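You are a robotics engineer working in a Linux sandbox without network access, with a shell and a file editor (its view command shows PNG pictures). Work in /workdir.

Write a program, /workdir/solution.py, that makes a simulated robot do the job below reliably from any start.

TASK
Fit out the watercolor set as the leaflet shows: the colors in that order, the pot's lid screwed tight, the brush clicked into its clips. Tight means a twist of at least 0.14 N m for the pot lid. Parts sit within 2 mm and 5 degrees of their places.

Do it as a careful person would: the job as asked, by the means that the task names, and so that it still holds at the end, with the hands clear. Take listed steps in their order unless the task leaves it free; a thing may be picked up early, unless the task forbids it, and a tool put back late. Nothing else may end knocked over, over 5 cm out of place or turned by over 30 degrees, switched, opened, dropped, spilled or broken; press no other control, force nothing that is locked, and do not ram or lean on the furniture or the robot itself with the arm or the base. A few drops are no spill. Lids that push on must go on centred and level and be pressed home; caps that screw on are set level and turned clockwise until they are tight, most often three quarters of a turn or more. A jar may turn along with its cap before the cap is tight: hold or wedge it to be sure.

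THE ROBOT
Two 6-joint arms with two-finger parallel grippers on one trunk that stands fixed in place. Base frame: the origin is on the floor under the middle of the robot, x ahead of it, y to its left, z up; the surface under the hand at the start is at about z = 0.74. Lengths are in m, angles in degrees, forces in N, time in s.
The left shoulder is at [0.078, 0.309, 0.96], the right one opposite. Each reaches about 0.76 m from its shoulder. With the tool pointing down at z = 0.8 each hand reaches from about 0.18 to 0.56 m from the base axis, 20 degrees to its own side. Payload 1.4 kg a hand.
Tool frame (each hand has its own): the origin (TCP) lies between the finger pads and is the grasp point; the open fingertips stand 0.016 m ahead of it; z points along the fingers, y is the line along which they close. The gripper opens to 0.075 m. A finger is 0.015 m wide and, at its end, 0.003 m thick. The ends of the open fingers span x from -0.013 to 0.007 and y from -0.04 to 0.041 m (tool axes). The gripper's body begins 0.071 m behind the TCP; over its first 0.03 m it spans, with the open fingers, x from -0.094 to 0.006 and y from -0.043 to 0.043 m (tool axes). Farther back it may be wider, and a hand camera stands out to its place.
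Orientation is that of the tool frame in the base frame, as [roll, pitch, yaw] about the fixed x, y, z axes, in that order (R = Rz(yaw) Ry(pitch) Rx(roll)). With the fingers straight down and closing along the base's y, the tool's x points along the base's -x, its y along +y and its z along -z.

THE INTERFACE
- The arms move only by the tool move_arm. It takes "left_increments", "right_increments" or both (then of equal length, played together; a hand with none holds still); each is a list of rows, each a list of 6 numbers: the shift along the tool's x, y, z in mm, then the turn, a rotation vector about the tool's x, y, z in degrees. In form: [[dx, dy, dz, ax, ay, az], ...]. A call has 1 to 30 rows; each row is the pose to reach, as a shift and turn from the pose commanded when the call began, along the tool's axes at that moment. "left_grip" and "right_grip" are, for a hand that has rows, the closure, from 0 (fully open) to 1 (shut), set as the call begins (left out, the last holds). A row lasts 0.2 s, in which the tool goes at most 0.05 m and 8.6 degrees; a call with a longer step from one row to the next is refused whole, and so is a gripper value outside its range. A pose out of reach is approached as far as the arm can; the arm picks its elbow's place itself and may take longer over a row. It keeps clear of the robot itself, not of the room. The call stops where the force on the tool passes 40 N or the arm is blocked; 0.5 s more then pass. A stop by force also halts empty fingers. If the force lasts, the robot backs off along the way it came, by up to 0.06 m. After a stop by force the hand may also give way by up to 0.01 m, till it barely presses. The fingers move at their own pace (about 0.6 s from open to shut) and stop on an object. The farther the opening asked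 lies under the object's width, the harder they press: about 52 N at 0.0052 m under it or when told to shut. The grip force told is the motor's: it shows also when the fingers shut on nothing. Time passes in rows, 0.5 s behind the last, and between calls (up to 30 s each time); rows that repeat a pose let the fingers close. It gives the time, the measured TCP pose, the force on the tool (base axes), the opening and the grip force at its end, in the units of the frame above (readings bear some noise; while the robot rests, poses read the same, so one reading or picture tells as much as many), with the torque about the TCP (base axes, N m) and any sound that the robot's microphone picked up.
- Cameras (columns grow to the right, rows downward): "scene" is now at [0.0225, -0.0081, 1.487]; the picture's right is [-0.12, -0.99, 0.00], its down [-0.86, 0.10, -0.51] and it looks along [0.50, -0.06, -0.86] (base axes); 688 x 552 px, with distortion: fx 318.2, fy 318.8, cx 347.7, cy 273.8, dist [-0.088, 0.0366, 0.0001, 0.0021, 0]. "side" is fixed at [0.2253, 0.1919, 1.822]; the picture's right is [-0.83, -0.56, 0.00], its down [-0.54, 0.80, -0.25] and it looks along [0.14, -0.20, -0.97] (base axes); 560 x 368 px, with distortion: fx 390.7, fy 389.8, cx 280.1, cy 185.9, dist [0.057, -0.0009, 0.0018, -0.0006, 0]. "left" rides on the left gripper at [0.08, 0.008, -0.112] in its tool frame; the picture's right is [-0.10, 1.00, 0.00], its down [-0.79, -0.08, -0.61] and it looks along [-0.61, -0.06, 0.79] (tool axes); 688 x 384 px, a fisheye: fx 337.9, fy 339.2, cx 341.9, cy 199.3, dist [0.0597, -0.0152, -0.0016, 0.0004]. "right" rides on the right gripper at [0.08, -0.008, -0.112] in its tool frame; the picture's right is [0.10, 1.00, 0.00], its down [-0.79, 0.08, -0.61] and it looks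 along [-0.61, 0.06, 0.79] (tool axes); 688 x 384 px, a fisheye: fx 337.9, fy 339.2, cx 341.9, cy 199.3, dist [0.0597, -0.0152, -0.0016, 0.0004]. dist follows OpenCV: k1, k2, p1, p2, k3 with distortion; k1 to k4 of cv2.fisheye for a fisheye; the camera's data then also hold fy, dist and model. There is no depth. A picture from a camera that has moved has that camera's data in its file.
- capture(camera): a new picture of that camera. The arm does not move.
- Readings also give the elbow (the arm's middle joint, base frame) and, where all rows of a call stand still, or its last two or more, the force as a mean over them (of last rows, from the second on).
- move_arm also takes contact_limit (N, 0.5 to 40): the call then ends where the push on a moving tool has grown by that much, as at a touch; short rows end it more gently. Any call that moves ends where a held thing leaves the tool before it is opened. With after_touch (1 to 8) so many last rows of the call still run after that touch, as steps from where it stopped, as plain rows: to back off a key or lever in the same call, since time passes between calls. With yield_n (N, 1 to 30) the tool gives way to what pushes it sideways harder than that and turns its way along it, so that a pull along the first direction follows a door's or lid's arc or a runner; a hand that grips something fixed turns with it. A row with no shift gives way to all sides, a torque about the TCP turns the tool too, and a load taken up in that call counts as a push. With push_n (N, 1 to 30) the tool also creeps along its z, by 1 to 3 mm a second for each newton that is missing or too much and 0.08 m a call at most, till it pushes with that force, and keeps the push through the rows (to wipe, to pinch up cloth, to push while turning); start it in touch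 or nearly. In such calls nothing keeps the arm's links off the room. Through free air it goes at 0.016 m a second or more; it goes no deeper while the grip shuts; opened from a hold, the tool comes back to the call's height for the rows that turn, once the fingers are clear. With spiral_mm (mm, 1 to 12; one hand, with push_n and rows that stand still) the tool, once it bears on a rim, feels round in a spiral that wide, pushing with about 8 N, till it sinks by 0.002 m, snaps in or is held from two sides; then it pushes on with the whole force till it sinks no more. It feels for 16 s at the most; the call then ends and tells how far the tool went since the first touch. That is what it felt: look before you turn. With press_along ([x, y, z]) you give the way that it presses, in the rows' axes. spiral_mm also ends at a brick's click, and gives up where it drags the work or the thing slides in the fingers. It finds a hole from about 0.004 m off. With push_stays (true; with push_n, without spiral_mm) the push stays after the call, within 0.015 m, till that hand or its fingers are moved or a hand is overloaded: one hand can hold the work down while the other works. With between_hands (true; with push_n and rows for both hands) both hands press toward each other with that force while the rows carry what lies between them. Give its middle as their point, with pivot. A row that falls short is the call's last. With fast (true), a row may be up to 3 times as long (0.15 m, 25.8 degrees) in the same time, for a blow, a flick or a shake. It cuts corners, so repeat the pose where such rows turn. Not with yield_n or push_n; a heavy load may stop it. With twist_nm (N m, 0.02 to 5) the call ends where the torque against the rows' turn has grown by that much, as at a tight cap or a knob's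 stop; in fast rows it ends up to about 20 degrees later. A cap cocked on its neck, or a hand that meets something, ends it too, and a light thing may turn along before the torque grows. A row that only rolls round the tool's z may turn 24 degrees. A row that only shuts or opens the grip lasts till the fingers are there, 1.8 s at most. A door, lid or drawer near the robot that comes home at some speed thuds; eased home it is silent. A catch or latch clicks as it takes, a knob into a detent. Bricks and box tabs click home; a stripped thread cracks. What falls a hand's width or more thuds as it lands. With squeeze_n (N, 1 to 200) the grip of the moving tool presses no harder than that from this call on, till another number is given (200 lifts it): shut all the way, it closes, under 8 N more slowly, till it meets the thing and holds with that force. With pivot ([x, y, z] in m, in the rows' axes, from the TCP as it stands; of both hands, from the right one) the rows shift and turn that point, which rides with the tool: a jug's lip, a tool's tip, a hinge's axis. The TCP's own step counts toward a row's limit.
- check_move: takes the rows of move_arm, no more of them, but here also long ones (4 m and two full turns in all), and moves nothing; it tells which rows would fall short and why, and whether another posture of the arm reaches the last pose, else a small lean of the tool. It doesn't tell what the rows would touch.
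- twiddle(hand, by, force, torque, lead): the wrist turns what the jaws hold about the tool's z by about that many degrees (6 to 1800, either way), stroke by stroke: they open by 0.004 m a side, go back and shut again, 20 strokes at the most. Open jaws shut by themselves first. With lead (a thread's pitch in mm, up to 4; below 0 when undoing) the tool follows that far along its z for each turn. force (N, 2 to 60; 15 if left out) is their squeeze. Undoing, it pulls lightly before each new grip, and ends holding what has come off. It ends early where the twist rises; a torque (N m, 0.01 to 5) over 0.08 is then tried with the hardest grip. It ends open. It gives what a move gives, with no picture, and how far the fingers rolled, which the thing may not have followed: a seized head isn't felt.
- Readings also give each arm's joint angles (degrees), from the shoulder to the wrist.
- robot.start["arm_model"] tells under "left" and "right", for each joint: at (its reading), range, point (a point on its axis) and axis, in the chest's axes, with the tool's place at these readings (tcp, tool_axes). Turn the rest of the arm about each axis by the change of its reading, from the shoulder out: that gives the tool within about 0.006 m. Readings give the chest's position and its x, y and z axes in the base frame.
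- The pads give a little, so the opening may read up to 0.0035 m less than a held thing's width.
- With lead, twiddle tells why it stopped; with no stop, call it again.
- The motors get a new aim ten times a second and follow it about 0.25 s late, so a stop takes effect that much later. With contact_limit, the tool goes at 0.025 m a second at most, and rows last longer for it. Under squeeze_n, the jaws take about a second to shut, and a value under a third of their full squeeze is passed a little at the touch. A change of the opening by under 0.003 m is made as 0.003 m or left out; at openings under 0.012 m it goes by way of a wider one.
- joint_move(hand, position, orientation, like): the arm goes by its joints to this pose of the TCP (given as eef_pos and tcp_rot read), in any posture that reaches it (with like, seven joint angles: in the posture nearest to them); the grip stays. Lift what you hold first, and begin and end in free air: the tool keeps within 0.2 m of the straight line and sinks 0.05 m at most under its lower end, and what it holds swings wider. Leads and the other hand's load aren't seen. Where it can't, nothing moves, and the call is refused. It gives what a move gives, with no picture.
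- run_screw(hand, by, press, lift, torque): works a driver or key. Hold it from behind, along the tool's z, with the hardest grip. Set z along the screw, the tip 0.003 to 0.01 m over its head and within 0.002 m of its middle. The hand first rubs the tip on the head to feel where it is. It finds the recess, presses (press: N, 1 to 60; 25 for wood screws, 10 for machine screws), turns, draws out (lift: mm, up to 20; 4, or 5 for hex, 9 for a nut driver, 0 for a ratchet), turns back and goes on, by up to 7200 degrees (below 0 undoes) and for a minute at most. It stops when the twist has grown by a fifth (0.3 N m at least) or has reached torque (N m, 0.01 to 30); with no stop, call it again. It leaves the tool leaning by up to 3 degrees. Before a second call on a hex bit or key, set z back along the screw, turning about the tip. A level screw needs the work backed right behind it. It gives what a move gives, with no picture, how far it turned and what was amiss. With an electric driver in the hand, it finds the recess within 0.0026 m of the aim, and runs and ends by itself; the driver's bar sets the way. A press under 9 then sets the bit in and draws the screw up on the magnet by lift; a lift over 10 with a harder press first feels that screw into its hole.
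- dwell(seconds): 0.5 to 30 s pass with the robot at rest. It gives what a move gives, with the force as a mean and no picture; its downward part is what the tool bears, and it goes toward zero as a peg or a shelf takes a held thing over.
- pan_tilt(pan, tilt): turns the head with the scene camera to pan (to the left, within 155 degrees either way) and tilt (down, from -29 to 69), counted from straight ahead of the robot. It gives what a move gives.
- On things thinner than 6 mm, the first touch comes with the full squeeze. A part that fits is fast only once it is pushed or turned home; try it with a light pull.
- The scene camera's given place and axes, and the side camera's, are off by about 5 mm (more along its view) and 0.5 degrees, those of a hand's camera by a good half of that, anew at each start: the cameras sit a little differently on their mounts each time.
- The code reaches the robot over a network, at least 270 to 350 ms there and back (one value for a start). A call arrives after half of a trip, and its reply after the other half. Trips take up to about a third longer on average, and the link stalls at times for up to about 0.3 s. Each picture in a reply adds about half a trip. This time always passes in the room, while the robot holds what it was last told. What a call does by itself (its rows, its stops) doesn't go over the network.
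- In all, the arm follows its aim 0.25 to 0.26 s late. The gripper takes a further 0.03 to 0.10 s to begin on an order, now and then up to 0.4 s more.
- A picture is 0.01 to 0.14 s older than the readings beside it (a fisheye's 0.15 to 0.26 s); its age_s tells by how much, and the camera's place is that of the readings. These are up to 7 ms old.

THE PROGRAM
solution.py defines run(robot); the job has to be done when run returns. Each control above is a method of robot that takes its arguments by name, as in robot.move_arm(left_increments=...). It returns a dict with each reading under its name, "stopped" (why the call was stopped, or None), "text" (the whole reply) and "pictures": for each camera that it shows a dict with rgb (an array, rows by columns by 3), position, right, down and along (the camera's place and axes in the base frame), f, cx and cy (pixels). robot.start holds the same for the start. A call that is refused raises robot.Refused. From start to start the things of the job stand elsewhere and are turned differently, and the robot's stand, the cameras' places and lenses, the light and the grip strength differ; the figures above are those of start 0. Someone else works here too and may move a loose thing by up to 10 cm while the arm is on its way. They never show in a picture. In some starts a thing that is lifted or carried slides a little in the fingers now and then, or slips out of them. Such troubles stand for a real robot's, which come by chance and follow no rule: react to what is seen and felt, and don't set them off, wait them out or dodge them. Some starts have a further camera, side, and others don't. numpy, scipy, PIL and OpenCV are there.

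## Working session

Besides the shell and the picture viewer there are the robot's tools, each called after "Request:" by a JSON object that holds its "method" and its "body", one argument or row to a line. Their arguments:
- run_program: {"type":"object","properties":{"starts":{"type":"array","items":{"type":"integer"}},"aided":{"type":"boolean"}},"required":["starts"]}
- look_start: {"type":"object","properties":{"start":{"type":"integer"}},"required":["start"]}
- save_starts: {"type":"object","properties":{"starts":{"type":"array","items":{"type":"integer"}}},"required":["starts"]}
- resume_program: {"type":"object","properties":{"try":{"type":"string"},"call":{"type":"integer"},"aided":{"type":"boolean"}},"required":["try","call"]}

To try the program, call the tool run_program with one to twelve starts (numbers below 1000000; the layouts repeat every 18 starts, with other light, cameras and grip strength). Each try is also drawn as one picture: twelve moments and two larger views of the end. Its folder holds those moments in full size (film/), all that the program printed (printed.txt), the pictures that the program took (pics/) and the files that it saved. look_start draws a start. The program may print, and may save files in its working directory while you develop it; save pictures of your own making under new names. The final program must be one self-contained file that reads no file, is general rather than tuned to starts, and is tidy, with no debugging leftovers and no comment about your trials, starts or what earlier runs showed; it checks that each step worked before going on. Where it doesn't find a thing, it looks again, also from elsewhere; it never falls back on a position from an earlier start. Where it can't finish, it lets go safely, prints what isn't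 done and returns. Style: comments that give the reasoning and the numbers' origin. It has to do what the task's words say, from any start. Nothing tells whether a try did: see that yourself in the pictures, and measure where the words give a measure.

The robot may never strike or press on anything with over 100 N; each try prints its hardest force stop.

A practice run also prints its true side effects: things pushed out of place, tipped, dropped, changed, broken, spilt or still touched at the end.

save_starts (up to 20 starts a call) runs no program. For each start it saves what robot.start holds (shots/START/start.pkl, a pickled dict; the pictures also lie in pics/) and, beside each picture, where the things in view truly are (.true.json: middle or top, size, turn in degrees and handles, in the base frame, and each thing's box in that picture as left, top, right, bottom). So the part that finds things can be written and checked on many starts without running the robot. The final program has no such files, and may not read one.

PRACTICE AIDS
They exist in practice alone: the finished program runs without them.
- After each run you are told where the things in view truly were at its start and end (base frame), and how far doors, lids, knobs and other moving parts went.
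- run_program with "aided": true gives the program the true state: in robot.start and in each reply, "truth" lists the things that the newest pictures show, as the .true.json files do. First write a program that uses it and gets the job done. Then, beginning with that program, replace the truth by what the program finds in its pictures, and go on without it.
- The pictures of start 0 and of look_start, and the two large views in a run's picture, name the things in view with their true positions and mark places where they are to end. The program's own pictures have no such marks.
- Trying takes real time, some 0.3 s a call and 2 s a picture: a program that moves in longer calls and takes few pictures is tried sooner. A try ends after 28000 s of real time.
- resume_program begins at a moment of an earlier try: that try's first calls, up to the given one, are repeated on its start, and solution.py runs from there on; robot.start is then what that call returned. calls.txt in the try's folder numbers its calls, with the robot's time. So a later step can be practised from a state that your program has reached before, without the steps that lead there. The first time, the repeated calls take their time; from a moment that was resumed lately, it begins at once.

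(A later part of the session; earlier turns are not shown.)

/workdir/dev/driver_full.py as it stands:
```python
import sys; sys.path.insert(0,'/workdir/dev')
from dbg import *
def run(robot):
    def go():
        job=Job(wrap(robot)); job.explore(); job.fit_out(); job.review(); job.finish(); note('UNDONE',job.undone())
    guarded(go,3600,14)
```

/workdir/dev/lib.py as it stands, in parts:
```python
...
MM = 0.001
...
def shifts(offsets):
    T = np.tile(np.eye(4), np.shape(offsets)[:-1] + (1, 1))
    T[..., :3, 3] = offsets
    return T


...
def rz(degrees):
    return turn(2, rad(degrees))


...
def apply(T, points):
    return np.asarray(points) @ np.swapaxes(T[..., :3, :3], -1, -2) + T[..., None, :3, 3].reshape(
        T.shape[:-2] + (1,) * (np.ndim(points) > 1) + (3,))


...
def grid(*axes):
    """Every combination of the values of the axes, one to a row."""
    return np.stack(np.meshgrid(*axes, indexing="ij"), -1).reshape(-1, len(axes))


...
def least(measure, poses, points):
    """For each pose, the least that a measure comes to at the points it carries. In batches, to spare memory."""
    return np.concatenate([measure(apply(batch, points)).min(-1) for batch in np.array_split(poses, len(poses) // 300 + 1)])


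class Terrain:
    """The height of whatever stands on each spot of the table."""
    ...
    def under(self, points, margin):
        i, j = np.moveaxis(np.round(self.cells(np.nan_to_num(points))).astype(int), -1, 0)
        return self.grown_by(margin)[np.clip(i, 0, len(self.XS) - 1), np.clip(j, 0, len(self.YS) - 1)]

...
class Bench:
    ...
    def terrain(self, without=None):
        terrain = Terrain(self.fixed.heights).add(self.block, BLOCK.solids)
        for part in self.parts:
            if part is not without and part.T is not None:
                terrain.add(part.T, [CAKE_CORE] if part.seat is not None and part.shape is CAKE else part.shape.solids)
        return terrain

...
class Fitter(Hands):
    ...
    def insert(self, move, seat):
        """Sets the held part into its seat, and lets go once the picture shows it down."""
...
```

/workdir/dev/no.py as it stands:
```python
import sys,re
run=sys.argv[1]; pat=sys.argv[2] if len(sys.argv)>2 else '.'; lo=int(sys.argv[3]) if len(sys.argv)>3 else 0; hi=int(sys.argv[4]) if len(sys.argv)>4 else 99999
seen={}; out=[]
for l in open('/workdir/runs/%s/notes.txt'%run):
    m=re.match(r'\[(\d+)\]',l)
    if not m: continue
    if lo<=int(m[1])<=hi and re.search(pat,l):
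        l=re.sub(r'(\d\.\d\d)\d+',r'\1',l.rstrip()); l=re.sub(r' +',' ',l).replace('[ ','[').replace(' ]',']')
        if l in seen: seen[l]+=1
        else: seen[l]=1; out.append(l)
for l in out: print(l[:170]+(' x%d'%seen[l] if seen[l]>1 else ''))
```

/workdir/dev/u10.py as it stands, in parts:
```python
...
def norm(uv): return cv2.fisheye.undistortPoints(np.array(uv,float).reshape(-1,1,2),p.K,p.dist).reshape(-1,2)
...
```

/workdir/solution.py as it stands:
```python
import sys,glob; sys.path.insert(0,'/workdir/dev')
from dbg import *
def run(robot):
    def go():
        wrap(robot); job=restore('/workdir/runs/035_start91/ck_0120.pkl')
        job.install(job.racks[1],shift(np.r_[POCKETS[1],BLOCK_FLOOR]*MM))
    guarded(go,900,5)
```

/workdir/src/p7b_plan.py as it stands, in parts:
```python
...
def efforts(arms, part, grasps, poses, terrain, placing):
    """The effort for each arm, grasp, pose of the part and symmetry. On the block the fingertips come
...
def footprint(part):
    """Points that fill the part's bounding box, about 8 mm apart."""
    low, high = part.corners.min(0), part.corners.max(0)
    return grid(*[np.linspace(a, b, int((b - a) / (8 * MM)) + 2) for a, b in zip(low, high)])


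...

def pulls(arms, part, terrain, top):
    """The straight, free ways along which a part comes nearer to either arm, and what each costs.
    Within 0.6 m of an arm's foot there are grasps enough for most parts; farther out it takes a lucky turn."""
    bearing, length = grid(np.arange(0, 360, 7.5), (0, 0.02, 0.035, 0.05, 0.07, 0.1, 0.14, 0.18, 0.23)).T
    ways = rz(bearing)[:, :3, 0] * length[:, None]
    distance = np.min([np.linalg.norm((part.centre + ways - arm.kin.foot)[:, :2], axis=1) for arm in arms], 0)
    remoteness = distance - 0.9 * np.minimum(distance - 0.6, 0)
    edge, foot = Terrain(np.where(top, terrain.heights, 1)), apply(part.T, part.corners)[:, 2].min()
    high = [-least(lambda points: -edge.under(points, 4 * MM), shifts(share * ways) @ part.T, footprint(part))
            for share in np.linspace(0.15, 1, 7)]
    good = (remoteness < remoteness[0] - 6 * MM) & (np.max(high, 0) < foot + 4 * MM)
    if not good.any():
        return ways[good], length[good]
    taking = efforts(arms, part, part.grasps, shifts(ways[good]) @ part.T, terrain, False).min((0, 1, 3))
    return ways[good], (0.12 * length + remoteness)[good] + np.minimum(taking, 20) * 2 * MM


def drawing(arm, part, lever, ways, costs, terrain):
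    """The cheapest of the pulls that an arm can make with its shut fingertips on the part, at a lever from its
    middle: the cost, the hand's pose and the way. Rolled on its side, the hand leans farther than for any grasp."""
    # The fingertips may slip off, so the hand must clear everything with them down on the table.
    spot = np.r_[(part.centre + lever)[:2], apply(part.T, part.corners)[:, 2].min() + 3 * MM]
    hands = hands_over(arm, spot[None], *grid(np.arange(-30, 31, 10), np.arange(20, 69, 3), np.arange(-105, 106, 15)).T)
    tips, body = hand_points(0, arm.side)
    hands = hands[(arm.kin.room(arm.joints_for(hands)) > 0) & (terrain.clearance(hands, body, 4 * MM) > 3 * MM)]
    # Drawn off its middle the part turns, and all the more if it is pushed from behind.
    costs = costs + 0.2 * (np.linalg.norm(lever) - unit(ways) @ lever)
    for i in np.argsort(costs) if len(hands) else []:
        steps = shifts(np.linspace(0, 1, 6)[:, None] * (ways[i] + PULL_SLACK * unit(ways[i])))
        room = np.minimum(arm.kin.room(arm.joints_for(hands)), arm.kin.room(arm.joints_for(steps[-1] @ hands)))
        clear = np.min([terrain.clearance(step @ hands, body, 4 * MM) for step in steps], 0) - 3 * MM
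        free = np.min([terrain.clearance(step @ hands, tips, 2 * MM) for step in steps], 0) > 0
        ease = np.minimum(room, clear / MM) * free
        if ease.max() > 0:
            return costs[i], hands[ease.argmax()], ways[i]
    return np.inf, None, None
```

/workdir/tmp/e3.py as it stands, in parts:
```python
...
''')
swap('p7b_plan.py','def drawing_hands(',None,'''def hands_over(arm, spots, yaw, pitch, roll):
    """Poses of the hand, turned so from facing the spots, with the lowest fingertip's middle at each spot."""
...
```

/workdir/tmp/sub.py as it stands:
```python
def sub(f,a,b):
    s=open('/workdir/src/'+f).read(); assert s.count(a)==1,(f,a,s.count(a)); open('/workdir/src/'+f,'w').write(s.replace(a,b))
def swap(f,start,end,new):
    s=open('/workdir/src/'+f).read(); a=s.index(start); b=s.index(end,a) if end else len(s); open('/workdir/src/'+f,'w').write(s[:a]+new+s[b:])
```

View /workdir/tmp/a.png

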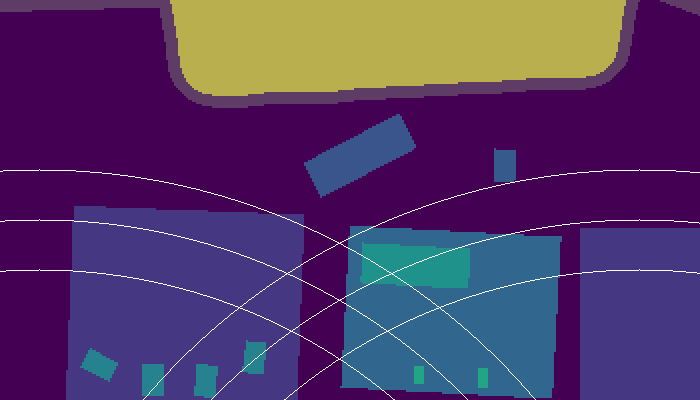

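```bash
cd /workdir; python - <<'EOF'
import sys; sys.path.insert(0,'tmp')
from sub import *
swap('p7b_plan.py','def pulls','def drawing','''def pulls(arms, part, terrain, top):
    """The straight, free ways that bring a part where it can be grasped, or at least nearer to an arm, and
    what each costs. Within 0.6 m of an arm's foot, more nearness is no gain."""
    def remoteness(points):
        return np.maximum(np.min([np.linalg.norm((points - arm.kin.foot)[..., :2], axis=-1) for arm in arms], 0), 0.6)

    bearing, length = grid(np.arange(0, 360, 7.5), (0.02, 0.035, 0.05, 0.07, 0.1, 0.14, 0.18, 0.23)).T
    ways = rz(bearing)[:, :3, 0] * length[:, None]
    edge, foot = Terrain(np.where(top, terrain.heights, 1)), apply(part.T, part.corners)[:, 2].min()
    high = [-least(lambda points: -edge.under(points, 4 * MM), shifts(share * ways) @ part.T, footprint(part))
            for share in np.linspace(0.15, 1, 7)]
    taking = efforts(arms, part, part.grasps, shifts(ways) @ part.T, terrain, False).min((0, 1, 3))
    gain = remoteness(part.centre) - remoteness(part.centre + ways)
    good = (np.max(high, 0) < foot + 4 * MM) & (np.isfinite(taking) | (gain > 6 * MM))
    return ways[good], (0.04 * length - gain + np.minimum(taking, 20) * 2 * MM)[good]


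''')
EOF
python build.py; export OMP_NUM_THREADS=1; (python dev/z4.py 035_start91 028_start55 028_start73 027_start37  > tmp/o1.txt 2>&1 &  python dev/z4.py 023_start13 028_start67 028_start85 027_start49 > tmp/o2.txt 2>&1; wait); cat tmp/o1.txt tmp/o2.txt | cut -c1-420; python dev/no.py 035_start97 "PLAN blue|TROUBLE|JUDGE blue|TRUE blue| set " 300 380 | cut -c1-170; python dev/no.py 035_start99 "PLAN|TROUBLE|inspect|locate| set |insert|TRUE red" 82 125 | cut -c1-170;  python dev/no.py 035_start99 "PLAN|TROUBLE|inspect|locate| set |insert|TRUE red|costs" 249 316 | cut -c1-170
```

```text
2651 lines
035_start91 1 53s rack dragl+12(0,230|l53) snatchl:-1.2(l51)->(615,175,up1.0) l53:7 r38:2; purple r19:11
028_start55 1 49s rack dragl+37(-26,-64|l50) r53:11; purple r19:11
028_start73 1 47s rack dragl+12(0,230|l53) snatchl:-1.2(l51)->(615,200,up1.0) l38:6 r38:2; purple r19:11
027_start37 1 39s rack dragl+37(-26,-64|l56) r53:11; purple r19:11
023_start13 13 37s rack dragr-37(-36,-135|l47) r53:12; orange l19:10
028_start67 13 42s rack dragr-37(-36,-135|l47) r53:12
028_start85 13 40s rack dragr-37(-36,-135|l47) r53:13
027_start49 13 31s rack dragr-37(-36,-135|l47) r53:12
[303] set [-1.3 -0.1 -0.1] tilt 1
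[310] PLAN blue cake left w 30 lean 16 16 cost 4.8 [390. -25. 740.]
[327] PLAN blue cake right w 30 lean 24 24 cost 1.8 last
[345] set [0.1 -0.8 0.4] tilt 1
[345] TRUE blue cake [0.2 -0.3 0.3] tilt 1 yaw -1.0 [0.76, 0.77]
[353] JUDGE blue cake seated 0.66/0.55 wrong 7 0.60 free 0.70/0.62 [-0.1 -0.7 0.3 0.8 2.5 -0.3] [0.3 -0.7 0.4 0.1 0.1 -0.8]
[353] TRUE blue cake [0.2 -0.3 0.3] tilt 0 yaw -1.0 [0.76, 0.77]
[353] TROUBLE the blue cake doesn't sit right
[353] PLAN blue cake right w 30 lean 24 24 cost 2.6 last
[367] set [0.3 -0.7 0.7] tilt 1
[367] TRUE blue cake [0.2 -0.3 0.3] tilt 1 yaw 0.0 [0.76, 0.77]
[375] JUDGE blue cake seated 0.68/0.62 wrong 4 0.58 free 0.69/0.64 [-0.5 -0.3 0.3 0.3 3. 0.1] [-0.1 -0.1 0.2 -0. 0.1 0.1]
[375] TRUE blue cake [0.1 0.6 0.3] tilt 0 yaw 0.0 [0.76, 0.77]
[82] locate rack 0.69 [534.7 272.2 754.5]
[82] locate rack 0.61 [328.6 220.8 751.7]
[82] locate yellow cake 0.79 [455.3 230.7 755.8]
[82] locate orange cake 0.78 [369.2 34.4 747.1]
[82] locate red cake 0.77 [445.7 305.6 755.]
[82] locate pink cake 0.72 [568.7 357.8 753.8]
[82] locate purple cake 0.77 [319.6 3.8 747.]
[82] locate blue cake 0.73 [675.8 126.4 747.]
[82] locate green cake 0.73 [460.7 359.5 754.5]
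[82] locate brown cake 0.63 [672.8 201.5 747.]
[82] locate pot 0.66 [592.6 -427.9 759.]
[82] locate lid 0.78 [335.8 -130.9 746.5]
[82] locate dish 0.59 [483.2 -294.8 757.5]
[82] locate brush 0.67 [443.1 -229.2 758.2]
[82] PLAN rack left w 38 lean 0 0 cost 5.3 [365. 100. 740.]
[87] inspect rack merit 0.80 0.68 [1.3 0.3 -1.9 0. 0. -0.] foot 746.1
[98] PLAN rack right w 38 lean 30 30 cost 2.7 last
[105] inspect rack merit 0.46 0.23 [-6.5 -6. 5.5 -0. -0. 2.3] foot 745.5
[105] TROUBLE the rack isn't where it was
[117] locate rack 0.58 [335. 92.4 746.5]
[117] PLAN rack right w 38 lean 30 30 cost 3.7 last
[124] inspect rack merit 0.72 0.67 [0.4 1.3 0.3 -0. -0. -0.1] foot 740.3
[249] PLAN red cake left w 30 lean 49 49 cost 6.7 last
[256] inspect red cake merit 0.78 0.75 [-0.4 0.1 -1. 0. 0. -0.5] foot 747.0
[261] costs [99. 99. 99. 3.7 11.9 11.9 102.6 6.6]
[261] insert (-1, -1) 1
[267] set [-4.4 3.9 5.2] tilt 1
[267] TRUE red cake [-5.2 4.5 5.9] tilt 1 yaw 0.0 [0.76, 0.78]
[268] insert (-1, -1) 1
[273] set [-0.5 2.9 5.4] tilt 1
[273] TRUE red cake [-2.3 3.3 5.9] tilt 0 yaw -1.0 [0.76, 0.78]
[274] insert (-1, -1) 1
[279] set [-1.9 2.7 5.2] tilt 1
[279] TRUE red cake [-3.3 3.4 5.9] tilt 0 yaw 0.0 [0.76, 0.78]
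[280] insert (1, -1) 0.7
[285] set [2.5 -3.4 5.2] tilt 1
[285] TRUE red cake [1.2 -3. 5.9] tilt 0 yaw 0.0 [0.76, 0.78]
[286] TROUBLE the red cake doesn't go in
[292] PLAN red cake right w 30 lean 24 24 cost 5.1 last
[299] inspect red cake merit 0.79 0.70 [0.6 -0.6 0.7 -0. -0. 0.1] foot 740.7
[304] costs [3.2 3.2 99. 99. 6.1 6. 102.6 102.6]
[304] insert (1, -1) 1
[309] set [2.1 -1. 2.] tilt 1
[309] TRUE red cake [1.3 -1. 0.9] tilt 2 yaw 0.0 [0.76, 0.77]
[316] TRUE red cake [1.3 -1. 0.9] tilt 0 yaw 0.0 [0.76, 0.77]
[316] PLAN pink cake left w 30 lean 45 45 cost 5.7 last
```

```bash
cd /workdir; python dev/smoke.py runs/023_start0/ck_0493.pkl | tail -1; cp dev/driver_full.py solution.py; rm -rf runs/00[2-9]_* runs/01*_start*/film; (nohup sh -c 'for i in $(seq 900); do echo $(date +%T) $(free -m | awk "NR==2{print \$3,\$7}") $(ps -eo rss --sort=-rss | sed -n 2,4p); sleep 5; done' > tmp/mem.txt 2>&1 &) ; sleep 1; cat tmp/mem.txt
```

```text
[] 14.898114442825317
03:42:15 350 3634 15376 13888 4156
```

Request:
{"method": "run_program", "body": {
  "starts": [109,92,96,102,103,106,94,101,105,104],
  "aided": true
}}

```text
start 109: the program ran to its end; ended at 1762 s after 779 calls; force stops 0; side effects: none; picture: runs/037_start109/film.png
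truly, at the start (base frame, m): paint set block middle [0.576, -0.112, 0.755], turned -93.0 degrees; pan rack middle [0.582, 0.155, 0.754], turned -92.0 degrees; pan rack middle [0.733, -0.022, 0.746], turned 118.0 degrees; watercolor cake middle [0.507, 0.132, 0.755], turned -95.0 degrees; watercolor cake middle [0.399, 0.006, 0.747], turned 107.0 degrees; watercolor cake middle [0.509, 0.184, 0.755], turned -89.0 degrees; watercolor cake middle [0.366, -0.245, 0.747], turned 49.0 degrees; watercolor cake middle [0.723, -0.166, 0.747], turned 89.0 degrees; watercolor cake middle [0.531, 0.083, 0.755], turned 83.0 degrees; watercolor cake middle [0.524, 0.24, 0.755], turned -27.0 degrees; watercolor cake middle [0.401, -0.079, 0.747], turned -43.0 degrees; water pot middle [0.428, -0.192, 0.763], turned 63.0 degrees; mixing dish middle [0.538, -0.394, 0.757], turned 83.0 degrees; pot lid middle [0.628, -0.482, 0.746], turned 47.0 degrees; travel brush middle [0.475, -0.335, 0.761], turned -90.0 degrees; brush and pot board middle [0.55, -0.345, 0.751], turned -90.0 degrees
truly, at the end (base frame, m): paint set block middle [0.573, -0.112, 0.755], turned -92.0 degrees; pan rack middle [0.558, -0.074, 0.759], turned 88.0 degrees; pan rack middle [0.618, -0.075, 0.759], turned 88.0 degrees; watercolor cake middle [0.62, -0.038, 0.768], turned -92.0 degrees; watercolor cake middle [0.618, -0.063, 0.768], turned 88.0 degrees; watercolor cake middle [0.618, -0.087, 0.768], turned -92.0 degrees; watercolor cake middle [0.617, -0.113, 0.768], turned 88.0 degrees; watercolor cake middle [0.559, -0.037, 0.768], turned 88.0 degrees; watercolor cake middle [0.558, -0.061, 0.768], turned 88.0 degrees; watercolor cake middle [0.557, -0.086, 0.768], turned -92.0 degrees; watercolor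 cake middle [0.556, -0.112, 0.768], turned 88.0 degrees; water pot middle [0.615, -0.179, 0.776], turned -136.0 degrees; mixing dish middle [0.551, -0.176, 0.762], turned 111.0 degrees; pot lid middle [0.615, -0.179, 0.795], turned -90.0 degrees; travel brush middle [0.509, -0.1, 0.769], turned -91.0 degrees; yellow t-shirt middle [0.572, -0.623, 0.762], its own corners (two of the hem, then the upper outer ends) [[0.521, -0.63, 0.745], [0.54, -0.621, 0.742], [0.61, -0.68, 0.741], [0.488, -0.545, 0.741]], the middle of its top edge [0.62, -0.579, 0.742], 22% lying open

start 92: the program ran to its end; ended at 1649 s after 721 calls; force stops 0; side effects: none; picture: runs/037_start92/film.png
truly, at the start (base frame, m): paint set block middle [0.53, -0.095, 0.755], turned -90.0 degrees; pan rack middle [0.526, 0.19, 0.754], turned -109.0 degrees; pan rack middle [0.681, -0.024, 0.746], turned 47.0 degrees; watercolor cake middle [0.514, 0.095, 0.755], turned 49.0 degrees; watercolor cake middle [0.33, -0.054, 0.747], turned -33.0 degrees; watercolor cake middle [0.459, 0.172, 0.755], turned -91.0 degrees; watercolor cake middle [0.399, 0.026, 0.751], turned -143.0 degrees; watercolor cake middle [0.683, -0.17, 0.747], turned 44.0 degrees; watercolor cake middle [0.383, -0.025, 0.747], turned -175.0 degrees; watercolor cake middle [0.462, 0.224, 0.755], turned -94.0 degrees; watercolor cake middle [0.716, 0.113, 0.747], turned -169.0 degrees; water pot middle [0.341, -0.146, 0.763], turned -113.0 degrees; mixing dish middle [0.497, -0.309, 0.757], turned -127.0 degrees; pot lid middle [0.566, -0.389, 0.754], turned 139.0 degrees; travel brush middle [0.415, -0.324, 0.761], turned -101.0 degrees; brush and pot board middle [0.487, -0.349, 0.751],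 turned -101.0 degrees
truly, at the end (base frame, m): paint set block middle [0.53, -0.095, 0.755], turned -90.0 degrees; pan rack middle [0.573, -0.057, 0.759], turned 90.0 degrees; pan rack middle [0.513, -0.057, 0.759], turned 90.0 degrees; watercolor cake middle [0.573, -0.02, 0.768], turned 89.0 degrees; watercolor cake middle [0.573, -0.045, 0.768], turned 90.0 degrees; watercolor cake middle [0.573, -0.07, 0.768], turned 89.0 degrees; watercolor cake middle [0.574, -0.095, 0.768], turned 90.0 degrees; watercolor cake middle [0.513, -0.019, 0.768], turned 90.0 degrees; watercolor cake middle [0.513, -0.044, 0.768], turned -91.0 degrees; watercolor cake middle [0.514, -0.069, 0.768], turned -90.0 degrees; watercolor cake middle [0.514, -0.094, 0.768], turned -91.0 degrees; water pot middle [0.574, -0.161, 0.776], turned -1.0 degrees; mixing dish middle [0.51, -0.16, 0.762], turned 132.0 degrees; pot lid middle [0.574, -0.161, 0.795], turned 149.0 degrees; travel brush middle [0.466, -0.085, 0.769], turned -90.0 degrees; brush and pot board middle [0.487, -0.349, 0.751], turned -101.0 degrees

start 96: the program ran to its end; ended at 1447 s after 657 calls; force stops 0; side effects: none; picture: runs/037_start96/film.png
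truly, at the start (base frame, m): paint set block middle [0.516, -0.053, 0.755], turned -6.0 degrees; pan rack middle [0.493, 0.198, 0.754], turned -91.0 degrees; pan rack middle [0.561, 0.318, 0.753], turned 15.0 degrees; watercolor cake middle [0.418, 0.15, 0.755], turned 24.0 degrees; watercolor cake middle [0.574, 0.122, 0.755], turned 141.0 degrees; watercolor cake middle [0.419, 0.225, 0.755], turned -88.0 degrees; watercolor cake middle [0.594, 0.194, 0.753], turned -150.0 degrees; watercolor cake middle [0.314, -0.023, 0.747], turned 165.0 degrees; watercolor cake middle [0.621, 0.069, 0.747], turned -91.0 degrees; watercolor cake middle [0.465, 0.317, 0.751], turned -93.0 degrees; watercolor cake middle [0.482, 0.067, 0.749], turned -97.0 degrees; water pot middle [0.271, -0.151, 0.763], turned 152.0 degrees; mixing dish middle [0.466, -0.31, 0.757], turned -83.0 degrees; pot lid middle [0.64, -0.256, 0.746], turned -126.0 degrees; travel brush middle [0.353, -0.288, 0.761], turned -88.0 degrees; pan board middle [0.453, 0.198, 0.744], turned -91.0 degrees
truly, at the end (base frame, m): paint set block middle [0.517, -0.052, 0.755], turned -7.0 degrees; pan rack middle [0.478, -0.063, 0.759], turned -7.0 degrees; pan rack middle [0.484, -0.004, 0.759], turned -7.0 degrees; watercolor cake middle [0.448, 0.0, 0.768], turned -7.0 degrees; watercolor cake middle [0.472, -0.003, 0.768], turned 173.0 degrees; watercolor cake middle [0.497, -0.006, 0.768], turned -7.0 degrees; watercolor cake middle [0.522, -0.009, 0.768], turned 172.0 degrees; watercolor cake middle [0.441, -0.059, 0.768], turned 173.0 degrees; watercolor cake middle [0.466, -0.062, 0.768], turned 174.0 degrees; watercolor cake middle [0.49, -0.065, 0.768], turned 174.0 degrees; watercolor cake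 middle [0.515, -0.068, 0.768], turned 173.0 degrees; water pot middle [0.588, -0.016, 0.776], turned -24.0 degrees; mixing dish middle [0.581, -0.079, 0.762], turned 73.0 degrees; pot lid middle [0.588, -0.016, 0.795], turned 33.0 degrees; travel brush middle [0.5, -0.115, 0.769], turned -7.0 degrees; yellow t-shirt middle [0.472, -0.573, 0.762], its own corners (two of the hem, then the upper outer ends) [[0.421, -0.58, 0.745], [0.44, -0.571, 0.742], [0.51, -0.63, 0.741], [0.388, -0.495, 0.741]], the middle of its top edge [0.52, -0.529, 0.742], 22% lying open

start 102: the program ran to its end; ended at 1310 s after 602 calls; force stops 0; side effects: none; picture: runs/037_start102/film.png
truly, at the start (base frame, m): paint set block middle [0.508, -0.08, 0.755], turned 9.0 degrees; pan rack middle [0.53, 0.154, 0.754], turned -89.0 degrees; pan rack middle [0.615, 0.133, 0.754], turned -178.0 degrees; watercolor cake middle [0.456, 0.127, 0.755], turned -92.0 degrees; watercolor cake middle [0.363, 0.196, 0.755], turned 84.0 degrees; watercolor cake middle [0.456, 0.179, 0.755], turned -86.0 degrees; watercolor cake middle [0.703, 0.076, 0.747], turned -70.0 degrees; watercolor cake middle [0.7, -0.032, 0.747], turned -169.0 degrees; watercolor cake middle [0.361, -0.025, 0.747], turned -17.0 degrees; watercolor cake middle [0.44, 0.28, 0.749], turned -95.0 degrees; watercolor cake middle [0.567, 0.272, 0.752], turned -179.0 degrees; water pot middle [0.412, -0.22, 0.763], turned 107.0 degrees; mixing dish middle [0.528, -0.33, 0.757], turned 12.0 degrees; pot lid middle [0.592, -0.251, 0.754], turned 69.0 degrees; travel brush middle [0.425, -0.335, 0.761], turned -90.0 degrees; brush and pot board middle [0.5, -0.345, 0.751], turned -90.0 degrees
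truly, at the end (base frame, m): paint set block middle [0.509, -0.08, 0.755], turned 9.0 degrees; pan rack middle [0.465, -0.042, 0.759], turned 9.0 degrees; pan rack middle [0.473, -0.101, 0.759], turned -171.0 degrees; watercolor cake middle [0.428, -0.047, 0.768], turned 9.0 degrees; watercolor cake middle [0.453, -0.043, 0.768], turned -171.0 degrees; watercolor cake middle [0.477, -0.04, 0.768], turned 9.0 degrees; watercolor cake middle [0.502, -0.036, 0.768], turned -171.0 degrees; watercolor cake middle [0.436, -0.106, 0.768], turned -171.0 degrees; watercolor cake middle [0.461, -0.103, 0.768], turned 8.0 degrees; watercolor cake middle [0.486, -0.099, 0.768], turned 8.0 degrees; watercolor cake middle [0.51, -0.095, 0.768], turned 8.0 degrees; water pot middle [0.568, -0.027, 0.776], turned 71.0 degrees; mixing dish middle [0.577, -0.089, 0.762], turned 9.0 degrees; pot lid middle [0.568, -0.027, 0.795], turned -11.0 degrees; travel brush middle [0.508, -0.145, 0.769], turned 8.0 degrees; yellow t-shirt middle [0.522, -0.623, 0.762], its own corners (two of the hem, then the upper outer ends) [[0.471, -0.63, 0.745], [0.49, -0.621, 0.742], [0.56, -0.68, 0.741], [0.438, -0.545, 0.741]], the middle of its top edge [0.57, -0.579, 0.742], 22% lying open

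start 103: the program ran to its end; ended at 1598 s after 704 calls; force stops 0; side effects: none; picture: runs/037_start103/film.png
truly, at the start (base frame, m): paint set block middle [0.574, 0.015, 0.755], turned -90.0 degrees; pan rack middle [0.578, 0.258, 0.754], turned 94.0 degrees; pan rack middle [0.728, 0.03, 0.746], turned 86.0 degrees; watercolor cake middle [0.516, 0.227, 0.755], turned -93.0 degrees; watercolor cake middle [0.418, 0.381, 0.747], turned 147.0 degrees; watercolor cake middle [0.516, 0.279, 0.755], turned -87.0 degrees; watercolor cake middle [0.374, 0.32, 0.747], turned -143.0 degrees; watercolor cake middle [0.453, 0.158, 0.755], turned -109.0 degrees; watercolor cake middle [0.432, 0.307, 0.755], turned 114.0 degrees; watercolor cake middle [0.555, 0.379, 0.751], turned -176.0 degrees; watercolor cake middle [0.605, 0.361, 0.755], turned 122.0 degrees; water pot middle [0.71, -0.263, 0.763], turned -35.0 degrees; mixing dish middle [0.518, -0.239, 0.757], turned 93.0 degrees; pot lid middle [0.425, -0.082, 0.746], turned -165.0 degrees; travel brush middle [0.475, -0.235, 0.761], turned -90.0 degrees; brush and pot board middle [0.55, -0.245, 0.751], turned -90.0 degrees
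truly, at the end (base frame, m): paint set block middle [0.545, 0.009, 0.755], turned -89.0 degrees; pan rack middle [0.528, 0.046, 0.759], turned 91.0 degrees; pan rack middle [0.588, 0.048, 0.759], turned 91.0 degrees; watercolor cake middle [0.588, 0.086, 0.768], turned 91.0 degrees; watercolor cake middle [0.588, 0.06, 0.768], turned -89.0 degrees; watercolor cake middle [0.588, 0.036, 0.768], turned -89.0 degrees; watercolor cake middle [0.589, 0.01, 0.768], turned -89.0 degrees; watercolor cake middle [0.528, 0.084, 0.768], turned 90.0 degrees; watercolor cake middle [0.528, 0.058, 0.768], turned 91.0 degrees; watercolor cake middle [0.529, 0.033, 0.768], turned 90.0 degrees; watercolor cake middle [0.529, 0.008, 0.768], turned 91.0 degrees; water pot middle [0.59, -0.057, 0.776], turned -113.0 degrees; mixing dish middle [0.526, -0.057, 0.762], turned -94.0 degrees; pot lid middle [0.59, -0.057, 0.795], turned -25.0 degrees; travel brush middle [0.481, 0.017, 0.769], turned -89.0 degrees; yellow t-shirt middle [0.572, -0.523, 0.762], its own corners (two of the hem, then the upper outer ends) [[0.521, -0.53, 0.745], [0.54, -0.521, 0.742], [0.61, -0.58, 0.741], [0.488, -0.445, 0.741]], the middle of its top edge [0.62, -0.479, 0.742], 22% lying open

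start 106: the program ran to its end; ended at 1567 s after 698 calls; force stops 0; side effects: none; picture: runs/037_start106/film.png
truly, at the start (base frame, m): paint set block middle [0.5, -0.163, 0.755], turned -88.0 degrees; pan rack middle [0.489, 0.099, 0.754], turned -88.0 degrees; pan rack middle [0.644, 0.022, 0.746], turned 85.0 degrees; watercolor cake middle [0.416, 0.07, 0.755], turned -91.0 degrees; watercolor cake middle [0.347, 0.001, 0.755], turned 50.0 degrees; watercolor cake middle [0.436, 0.123, 0.755], turned 157.0 degrees; watercolor cake middle [0.292, -0.18, 0.747], turned 173.0 degrees; watercolor cake middle [0.331, -0.053, 0.747], turned 79.0 degrees; watercolor cake middle [0.558, 0.205, 0.755], turned 112.0 degrees; watercolor cake middle [0.474, 0.205, 0.755], turned 125.0 degrees; watercolor cake middle [0.446, 0.262, 0.747], turned -168.0 degrees; water pot middle [0.618, -0.339, 0.758], turned 97.0 degrees; mixing dish middle [0.478, -0.443, 0.757], turned 55.0 degrees; pot lid middle [0.283, -0.393, 0.746], turned -40.0 degrees; travel brush middle [0.382, -0.398, 0.761], turned -91.0 degrees; brush and pot board middle [0.458, -0.408, 0.751], turned -91.0 degrees
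truly, at the end (base frame, m): paint set block middle [0.5, -0.163, 0.755], turned -88.0 degrees; pan rack middle [0.482, -0.126, 0.759], turned -88.0 degrees; pan rack middle [0.542, -0.124, 0.759], turned -88.0 degrees; watercolor cake middle [0.541, -0.086, 0.768], turned -88.0 degrees; watercolor cake middle [0.542, -0.111, 0.768], turned -88.0 degrees; watercolor cake middle [0.543, -0.136, 0.768], turned -88.0 degrees; watercolor cake middle [0.544, -0.162, 0.768], turned 92.0 degrees; watercolor cake middle [0.481, -0.089, 0.768], turned 92.0 degrees; watercolor cake middle [0.481, -0.114, 0.768], turned -88.0 degrees; watercolor cake middle [0.483, -0.139, 0.768], turned -89.0 degrees; watercolor cake middle [0.483, -0.164, 0.768], turned -88.0 degrees; water pot middle [0.547, -0.227, 0.776], turned 17.0 degrees; mixing dish middle [0.483, -0.231, 0.762], turned 71.0 degrees; pot lid middle [0.547, -0.227, 0.795], turned -136.0 degrees; travel brush middle [0.436, -0.156, 0.769], turned -88.0 degrees; brush and pot board middle [0.46, -0.408, 0.751], turned -91.0 degrees

start 94: the program ran to its end; ended at 1570 s after 690 calls; force stops 0; side effects: none; picture: runs/037_start94/film.png
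truly, at the start (base frame, m): paint set block middle [0.405, -0.085, 0.755], turned 83.0 degrees; pan rack middle [0.438, 0.161, 0.754], turned -89.0 degrees; pan rack middle [0.485, 0.288, 0.752], turned -13.0 degrees; watercolor cake middle [0.364, 0.134, 0.755], turned -92.0 degrees; watercolor cake middle [0.382, 0.079, 0.755], turned 27.0 degrees; watercolor cake middle [0.364, 0.186, 0.755], turned -86.0 degrees; watercolor cake middle [0.274, 0.105, 0.755], turned 167.0 degrees; watercolor cake middle [0.523, 0.081, 0.755], turned 170.0 degrees; watercolor cake middle [0.504, 0.18, 0.755], turned -31.0 degrees; watercolor cake middle [0.377, 0.26, 0.755], turned -157.0 degrees; watercolor cake middle [0.571, 0.014, 0.747], turned -174.0 degrees; water pot middle [0.558, -0.26, 0.758], turned 95.0 degrees; mixing dish middle [0.378, -0.319, 0.757], turned 116.0 degrees; pot lid middle [0.237, -0.316, 0.746], turned -109.0 degrees; travel brush middle [0.325, -0.335, 0.761], turned -90.0 degrees; pan board middle [0.398, 0.16, 0.744], turned -89.0 degrees
truly, at the end (base frame, m): paint set block middle [0.404, -0.085, 0.755], turned 83.0 degrees; pan rack middle [0.415, -0.124, 0.759], turned -97.0 degrees; pan rack middle [0.356, -0.117, 0.759], turned -97.0 degrees; watercolor cake middle [0.352, -0.154, 0.768], turned -97.0 degrees; watercolor cake middle [0.355, -0.129, 0.768], turned 83.0 degrees; watercolor cake middle [0.358, -0.105, 0.768], turned -97.0 degrees; watercolor cake middle [0.361, -0.08, 0.768], turned 83.0 degrees; watercolor cake middle [0.41, -0.162, 0.768], turned 83.0 degrees; watercolor cake middle [0.414, -0.137, 0.768], turned -97.0 degrees; watercolor cake middle [0.416, -0.112, 0.768], turned 83.0 degrees; watercolor cake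 middle [0.42, -0.087, 0.768], turned 82.0 degrees; water pot middle [0.369, -0.015, 0.776], turned -99.0 degrees; mixing dish middle [0.433, -0.022, 0.762], turned -14.0 degrees; pot lid middle [0.369, -0.015, 0.795], turned -93.0 degrees; travel brush middle [0.467, -0.103, 0.769], turned 83.0 degrees; yellow t-shirt middle [0.422, -0.623, 0.762], its own corners (two of the hem, then the upper outer ends) [[0.371, -0.63, 0.745], [0.39, -0.621, 0.742], [0.46, -0.68, 0.741], [0.338, -0.545, 0.741]], the middle of its top edge [0.47, -0.579, 0.742], 22% lying open

start 101: the program ran to its end; ended at 1215 s after 553 calls; force stops 0; side effects: none; picture: runs/037_start101/film.png
truly, at the start (base frame, m): paint set block middle [0.37, -0.006, 0.755], turned -78.0 degrees; pan rack middle [0.38, 0.286, 0.754], turned 77.0 degrees; pan rack middle [0.345, 0.159, 0.754], turned 175.0 degrees; watercolor cake middle [0.316, 0.227, 0.755], turned -93.0 degrees; watercolor cake middle [0.254, 0.408, 0.747], turned -27.0 degrees; watercolor cake middle [0.316, 0.279, 0.755], turned -87.0 degrees; watercolor cake middle [0.22, 0.072, 0.747], turned -50.0 degrees; watercolor cake middle [0.534, 0.2, 0.747], turned -104.0 degrees; watercolor cake middle [0.242, 0.303, 0.755], turned 53.0 degrees; watercolor cake middle [0.319, 0.368, 0.753], turned -172.0 degrees; watercolor cake middle [0.204, -0.059, 0.747], turned 108.0 degrees; water pot middle [0.526, 0.122, 0.763], turned 97.0 degrees; mixing dish middle [0.331, -0.214, 0.757], turned -85.0 degrees; pot lid middle [0.435, -0.35, 0.754], turned -27.0 degrees; travel brush middle [0.282, -0.266, 0.761], turned -82.0 degrees; pan board middle [0.35, 0.253, 0.744], turned -90.0 degrees
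truly, at the end (base frame, m): paint set block middle [0.37, -0.006, 0.755], turned -78.0 degrees; pan rack middle [0.404, 0.04, 0.759], turned -78.0 degrees; pan rack middle [0.346, 0.027, 0.759], turned 102.0 degrees; watercolor cake middle [0.396, 0.077, 0.768], turned -77.0 degrees; watercolor cake middle [0.402, 0.052, 0.768], turned -77.0 degrees; watercolor cake middle [0.407, 0.028, 0.768], turned 103.0 degrees; watercolor cake middle [0.412, 0.004, 0.768], turned -78.0 degrees; watercolor cake middle [0.338, 0.064, 0.768], turned -78.0 degrees; watercolor cake middle [0.343, 0.039, 0.768], turned -78.0 degrees; watercolor cake middle [0.349, 0.015, 0.768], turned 102.0 degrees; watercolor cake middle [0.354, -0.01, 0.768], turned -77.0 degrees; water pot middle [0.427, -0.061, 0.776], turned -141.0 degrees; mixing dish middle [0.364, -0.075, 0.762], turned 23.0 degrees; pot lid middle [0.427, -0.061, 0.795], turned 108.0 degrees; travel brush middle [0.305, -0.01, 0.769], turned -78.0 degrees; yellow t-shirt middle [0.372, -0.523, 0.762], its own corners (two of the hem, then the upper outer ends) [[0.321, -0.53, 0.745], [0.34, -0.521, 0.742], [0.41, -0.58, 0.741], [0.288, -0.445, 0.741]], the middle of its top edge [0.42, -0.479, 0.742], 22% lying open

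start 105: the program ran to its end; ended at 1532 s after 671 calls; force stops 0; side effects: none; picture: runs/037_start105/film.png
truly, at the start (base frame, m): paint set block middle [0.47, -0.106, 0.755], turned -91.0 degrees; pan rack middle [0.473, 0.185, 0.754], turned -90.0 degrees; pan rack middle [0.642, -0.026, 0.746], turned 30.0 degrees; watercolor cake middle [0.406, 0.098, 0.755], turned 11.0 degrees; watercolor cake middle [0.669, 0.13, 0.747], turned 72.0 degrees; watercolor cake middle [0.415, 0.175, 0.755], turned -86.0 degrees; watercolor cake middle [0.5, 0.104, 0.755], turned 82.0 degrees; watercolor cake middle [0.292, -0.106, 0.747], turned 109.0 degrees; watercolor cake middle [0.302, 0.235, 0.752], turned 101.0 degrees; watercolor cake middle [0.407, 0.27, 0.752], turned -17.0 degrees; watercolor cake middle [0.328, 0.024, 0.747], turned 81.0 degrees; water pot middle [0.557, -0.267, 0.767], turned -39.0 degrees; mixing dish middle [0.465, -0.341, 0.757], turned 85.0 degrees; pot lid middle [0.537, -0.43, 0.754], turned 174.0 degrees; travel brush middle [0.366, -0.363, 0.761], turned -81.0 degrees; pan board middle [0.45, 0.15, 0.744], turned -89.0 degrees
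truly, at the end (base frame, m): paint set block middle [0.47, -0.106, 0.755], turned -91.0 degrees; pan rack middle [0.455, -0.068, 0.759], turned -91.0 degrees; pan rack middle [0.515, -0.069, 0.759], turned -91.0 degrees; watercolor cake middle [0.515, -0.032, 0.768], turned 89.0 degrees; watercolor cake middle [0.514, -0.057, 0.768], turned -91.0 degrees; watercolor cake middle [0.514, -0.081, 0.768], turned -92.0 degrees; watercolor cake middle [0.514, -0.107, 0.768], turned 89.0 degrees; watercolor cake middle [0.455, -0.03, 0.768], turned -91.0 degrees; watercolor cake middle [0.454, -0.056, 0.768], turned 89.0 degrees; watercolor cake middle [0.455, -0.081, 0.768], turned -91.0 degrees; watercolor cake middle [0.454, -0.106, 0.768], turned 89.0 degrees; water pot middle [0.514, -0.173, 0.776], turned -69.0 degrees; mixing dish middle [0.45, -0.172, 0.762], turned 120.0 degrees; pot lid middle [0.514, -0.173, 0.795], turned 79.0 degrees; travel brush middle [0.407, -0.095, 0.769], turned -91.0 degrees; brush and pot board middle [0.44, -0.362, 0.751], turned -81.0 degrees

start 104: the program ran to its end; ended at 1334 s after 580 calls; force stops 0; side effects: none; picture: runs/037_start104/film.png
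truly, at the start (base frame, m): paint set block middle [0.448, -0.058, 0.755], turned -85.0 degrees; pan rack middle [0.443, 0.194, 0.754], turned -88.0 degrees; pan rack middle [0.594, -0.005, 0.746], turned 89.0 degrees; watercolor cake middle [0.393, 0.171, 0.755], turned 79.0 degrees; watercolor cake middle [0.514, 0.31, 0.754], turned 4.0 degrees; watercolor cake middle [0.368, 0.218, 0.755], turned -85.0 degrees; watercolor cake middle [0.228, 0.189, 0.747], turned -38.0 degrees; watercolor cake middle [0.237, -0.157, 0.747], turned -69.0 degrees; watercolor cake middle [0.28, 0.219, 0.755], turned 22.0 degrees; watercolor cake middle [0.39, 0.29, 0.755], turned 149.0 degrees; watercolor cake middle [0.511, 0.19, 0.755], turned 1.0 degrees; water pot middle [0.668, -0.288, 0.763], turned -67.0 degrees; mixing dish middle [0.363, -0.284, 0.757], turned 167.0 degrees; pot lid middle [0.572, -0.237, 0.746], turned -71.0 degrees; travel brush middle [0.311, -0.319, 0.761], turned -77.0 degrees; pan board middle [0.403, 0.193, 0.744], turned -88.0 degrees
truly, at the end (base frame, m): paint set block middle [0.451, -0.057, 0.755], turned -85.0 degrees; pan rack middle [0.431, -0.021, 0.759], turned -85.0 degrees; pan rack middle [0.491, -0.016, 0.759], turned 95.0 degrees; watercolor cake middle [0.488, 0.021, 0.768], turned 95.0 degrees; watercolor cake middle [0.49, -0.003, 0.768], turned -84.0 degrees; watercolor cake middle [0.492, -0.028, 0.768], turned -85.0 degrees; watercolor cake middle [0.495, -0.052, 0.768], turned -85.0 degrees; watercolor cake middle [0.427, 0.016, 0.768], turned -85.0 degrees; watercolor cake middle [0.429, -0.008, 0.768], turned -85.0 degrees; watercolor cake middle [0.432, -0.034, 0.768], turned 95.0 degrees; watercolor cake middle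 [0.434, -0.059, 0.768], turned -85.0 degrees; water pot middle [0.5, -0.118, 0.776], turned 177.0 degrees; mixing dish middle [0.437, -0.125, 0.762], turned -90.0 degrees; pot lid middle [0.5, -0.118, 0.795], turned -128.0 degrees; travel brush middle [0.386, -0.053, 0.769], turned -85.0 degrees; yellow t-shirt middle [0.422, -0.573, 0.762], its own corners (two of the hem, then the upper outer ends) [[0.371, -0.58, 0.745], [0.39, -0.571, 0.742], [0.46, -0.63, 0.741], [0.338, -0.495, 0.741]], the middle of its top edge [0.47, -0.529, 0.742], 22% lying open
```

```bash
cd /workdir; sort -k3 -n tmp/mem.txt | head -3; sort -k4 -n tmp/mem.txt | tail -1; for d in runs/037_start*; do echo $d; grep -h "TROUBLE\|CRASH\|CAPPED\|UNDONE\|stopped" $d/notes.txt | cut -c1-150; done
```

```text
03:49:28 2530 1454 277564 276492 269544
04:16:50 2523 1460 295192 287268 277852
04:16:55 2523 1461 295192 287268 277852
04:19:01 2080 1904 295344 277852 275376
runs/037_start101
[553] UNDONE []
runs/037_start102
[211] TROUBLE the pink cake lies otherwise than was thought
[602] UNDONE ["the orange cake isn't in its place"]
runs/037_start103
[114] TROUBLE the block doesn't show where it was
[144] TROUBLE the block doesn't show where it was
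[175] TROUBLE the block doesn't show where it was
[383] TROUBLE the green cake lies otherwise than was thought
[393] TROUBLE the fingers don't get hold of the green cake
[397] TROUBLE the green cake lies otherwise than was thought
[704] UNDONE []
runs/037_start104
[92] TROUBLE the rack lies otherwise than was thought
[96] TROUBLE the rack lies otherwise than was thought
[96] TROUBLE the rack is out of reach
[128] TROUBLE the rack doesn't sit right
[580] UNDONE []
runs/037_start105
[183] TROUBLE the yellow cake doesn't go in
[671] UNDONE []
runs/037_start106
[240] TROUBLE the pink cake isn't where it was
[341] TROUBLE the blue cake doesn't go in
[465] TROUBLE the pot lies otherwise than was thought
[698] UNDONE []
runs/037_start109
[115] TROUBLE the rack lies otherwise than was thought
[120] TROUBLE the rack isn't where it was
[151] TROUBLE the fingers don't get hold of the rack
[190] TROUBLE the rack doesn't sit right
[409] TROUBLE the blue cake isn't where it was
[526] TROUBLE the brown cake doesn't sit right
[779] UNDONE []
runs/037_start92
[419] TROUBLE the green cake doesn't sit right
[475] TROUBLE the brown cake lies otherwise than was thought
[721] UNDONE []
runs/037_start94
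[276] TROUBLE the blue cake isn't where it was
[374] TROUBLE the fingers don't get hold of the brown cake
[401] TROUBLE the brown cake doesn't sit right
[430] TROUBLE the pot lies otherwise than was thought
[690] UNDONE []
runs/037_start96
[263] TROUBLE the purple cake lies otherwise than was thought
[657] UNDONE []
```

```bash
cd /workdir && ls runs | tail -15 && grep -h "TROUBLE\|CRASH\|CAPPED\|UNDONE\|stopped" runs/037_start*/notes.txt | cut -c1-200 | head -80; wc -l src/*.py; cat solution.py
```

```text
035_start94
035_start96
035_start97
035_start99
036_start91
037_start101
037_start102
037_start103
037_start104
037_start105
037_start106
037_start109
037_start92
037_start94
037_start96
[553] UNDONE []
[211] TROUBLE the pink cake lies otherwise than was thought
[602] UNDONE ["the orange cake isn't in its place"]
[114] TROUBLE the block doesn't show where it was
[144] TROUBLE the block doesn't show where it was
[175] TROUBLE the block doesn't show where it was
[383] TROUBLE the green cake lies otherwise than was thought
[393] TROUBLE the fingers don't get hold of the green cake
[397] TROUBLE the green cake lies otherwise than was thought
[704] UNDONE []
[92] TROUBLE the rack lies otherwise than was thought
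[96] TROUBLE the rack lies otherwise than was thought
[96] TROUBLE the rack is out of reach
[128] TROUBLE the rack doesn't sit right
[580] UNDONE []
[183] TROUBLE the yellow cake doesn't go in
[671] UNDONE []
[240] TROUBLE the pink cake isn't where it was
[341] TROUBLE the blue cake doesn't go in
[465] TROUBLE the pot lies otherwise than was thought
[698] UNDONE []
[115] TROUBLE the rack lies otherwise than was thought
[120] TROUBLE the rack isn't where it was
[151] TROUBLE the fingers don't get hold of the rack
[190] TROUBLE the rack doesn't sit right
[409] TROUBLE the blue cake isn't where it was
[526] TROUBLE the brown cake doesn't sit right
[779] UNDONE []
[419] TROUBLE the green cake doesn't sit right
[475] TROUBLE the brown cake lies otherwise than was thought
[721] UNDONE []
[276] TROUBLE the blue cake isn't where it was
[374] TROUBLE the fingers don't get hold of the brown cake
[401] TROUBLE the brown cake doesn't sit right
[430] TROUBLE the pot lies otherwise than was thought
[690] UNDONE []
[263] TROUBLE the purple cake lies otherwise than was thought
[657] UNDONE []
   262 src/p1_base.py
   273 src/p2_shape.py
    84 src/p3_models.py
    54 src/p3b_grasps.py
    67 src/p4_find.py
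   330 src/p4b_parts.py
    74 src/p5_kin.py
   240 src/p6_arm.py
   140 src/p7_terrain.py
   167 src/p7b_plan.py
   258 src/p8_bench.py
   203 src/p9_hands.py
   289 src/pA_fit.py
   186 src/pB_job.py
  2627 total
import sys; sys.path.insert(0,'/workdir/dev')
from dbg import *
def run(robot):
    def go():
        job=Job(wrap(robot)); job.explore(); job.fit_out(); job.review(); job.finish(); note('UNDONE',job.undone())
    guarded(go,3600,14)
```

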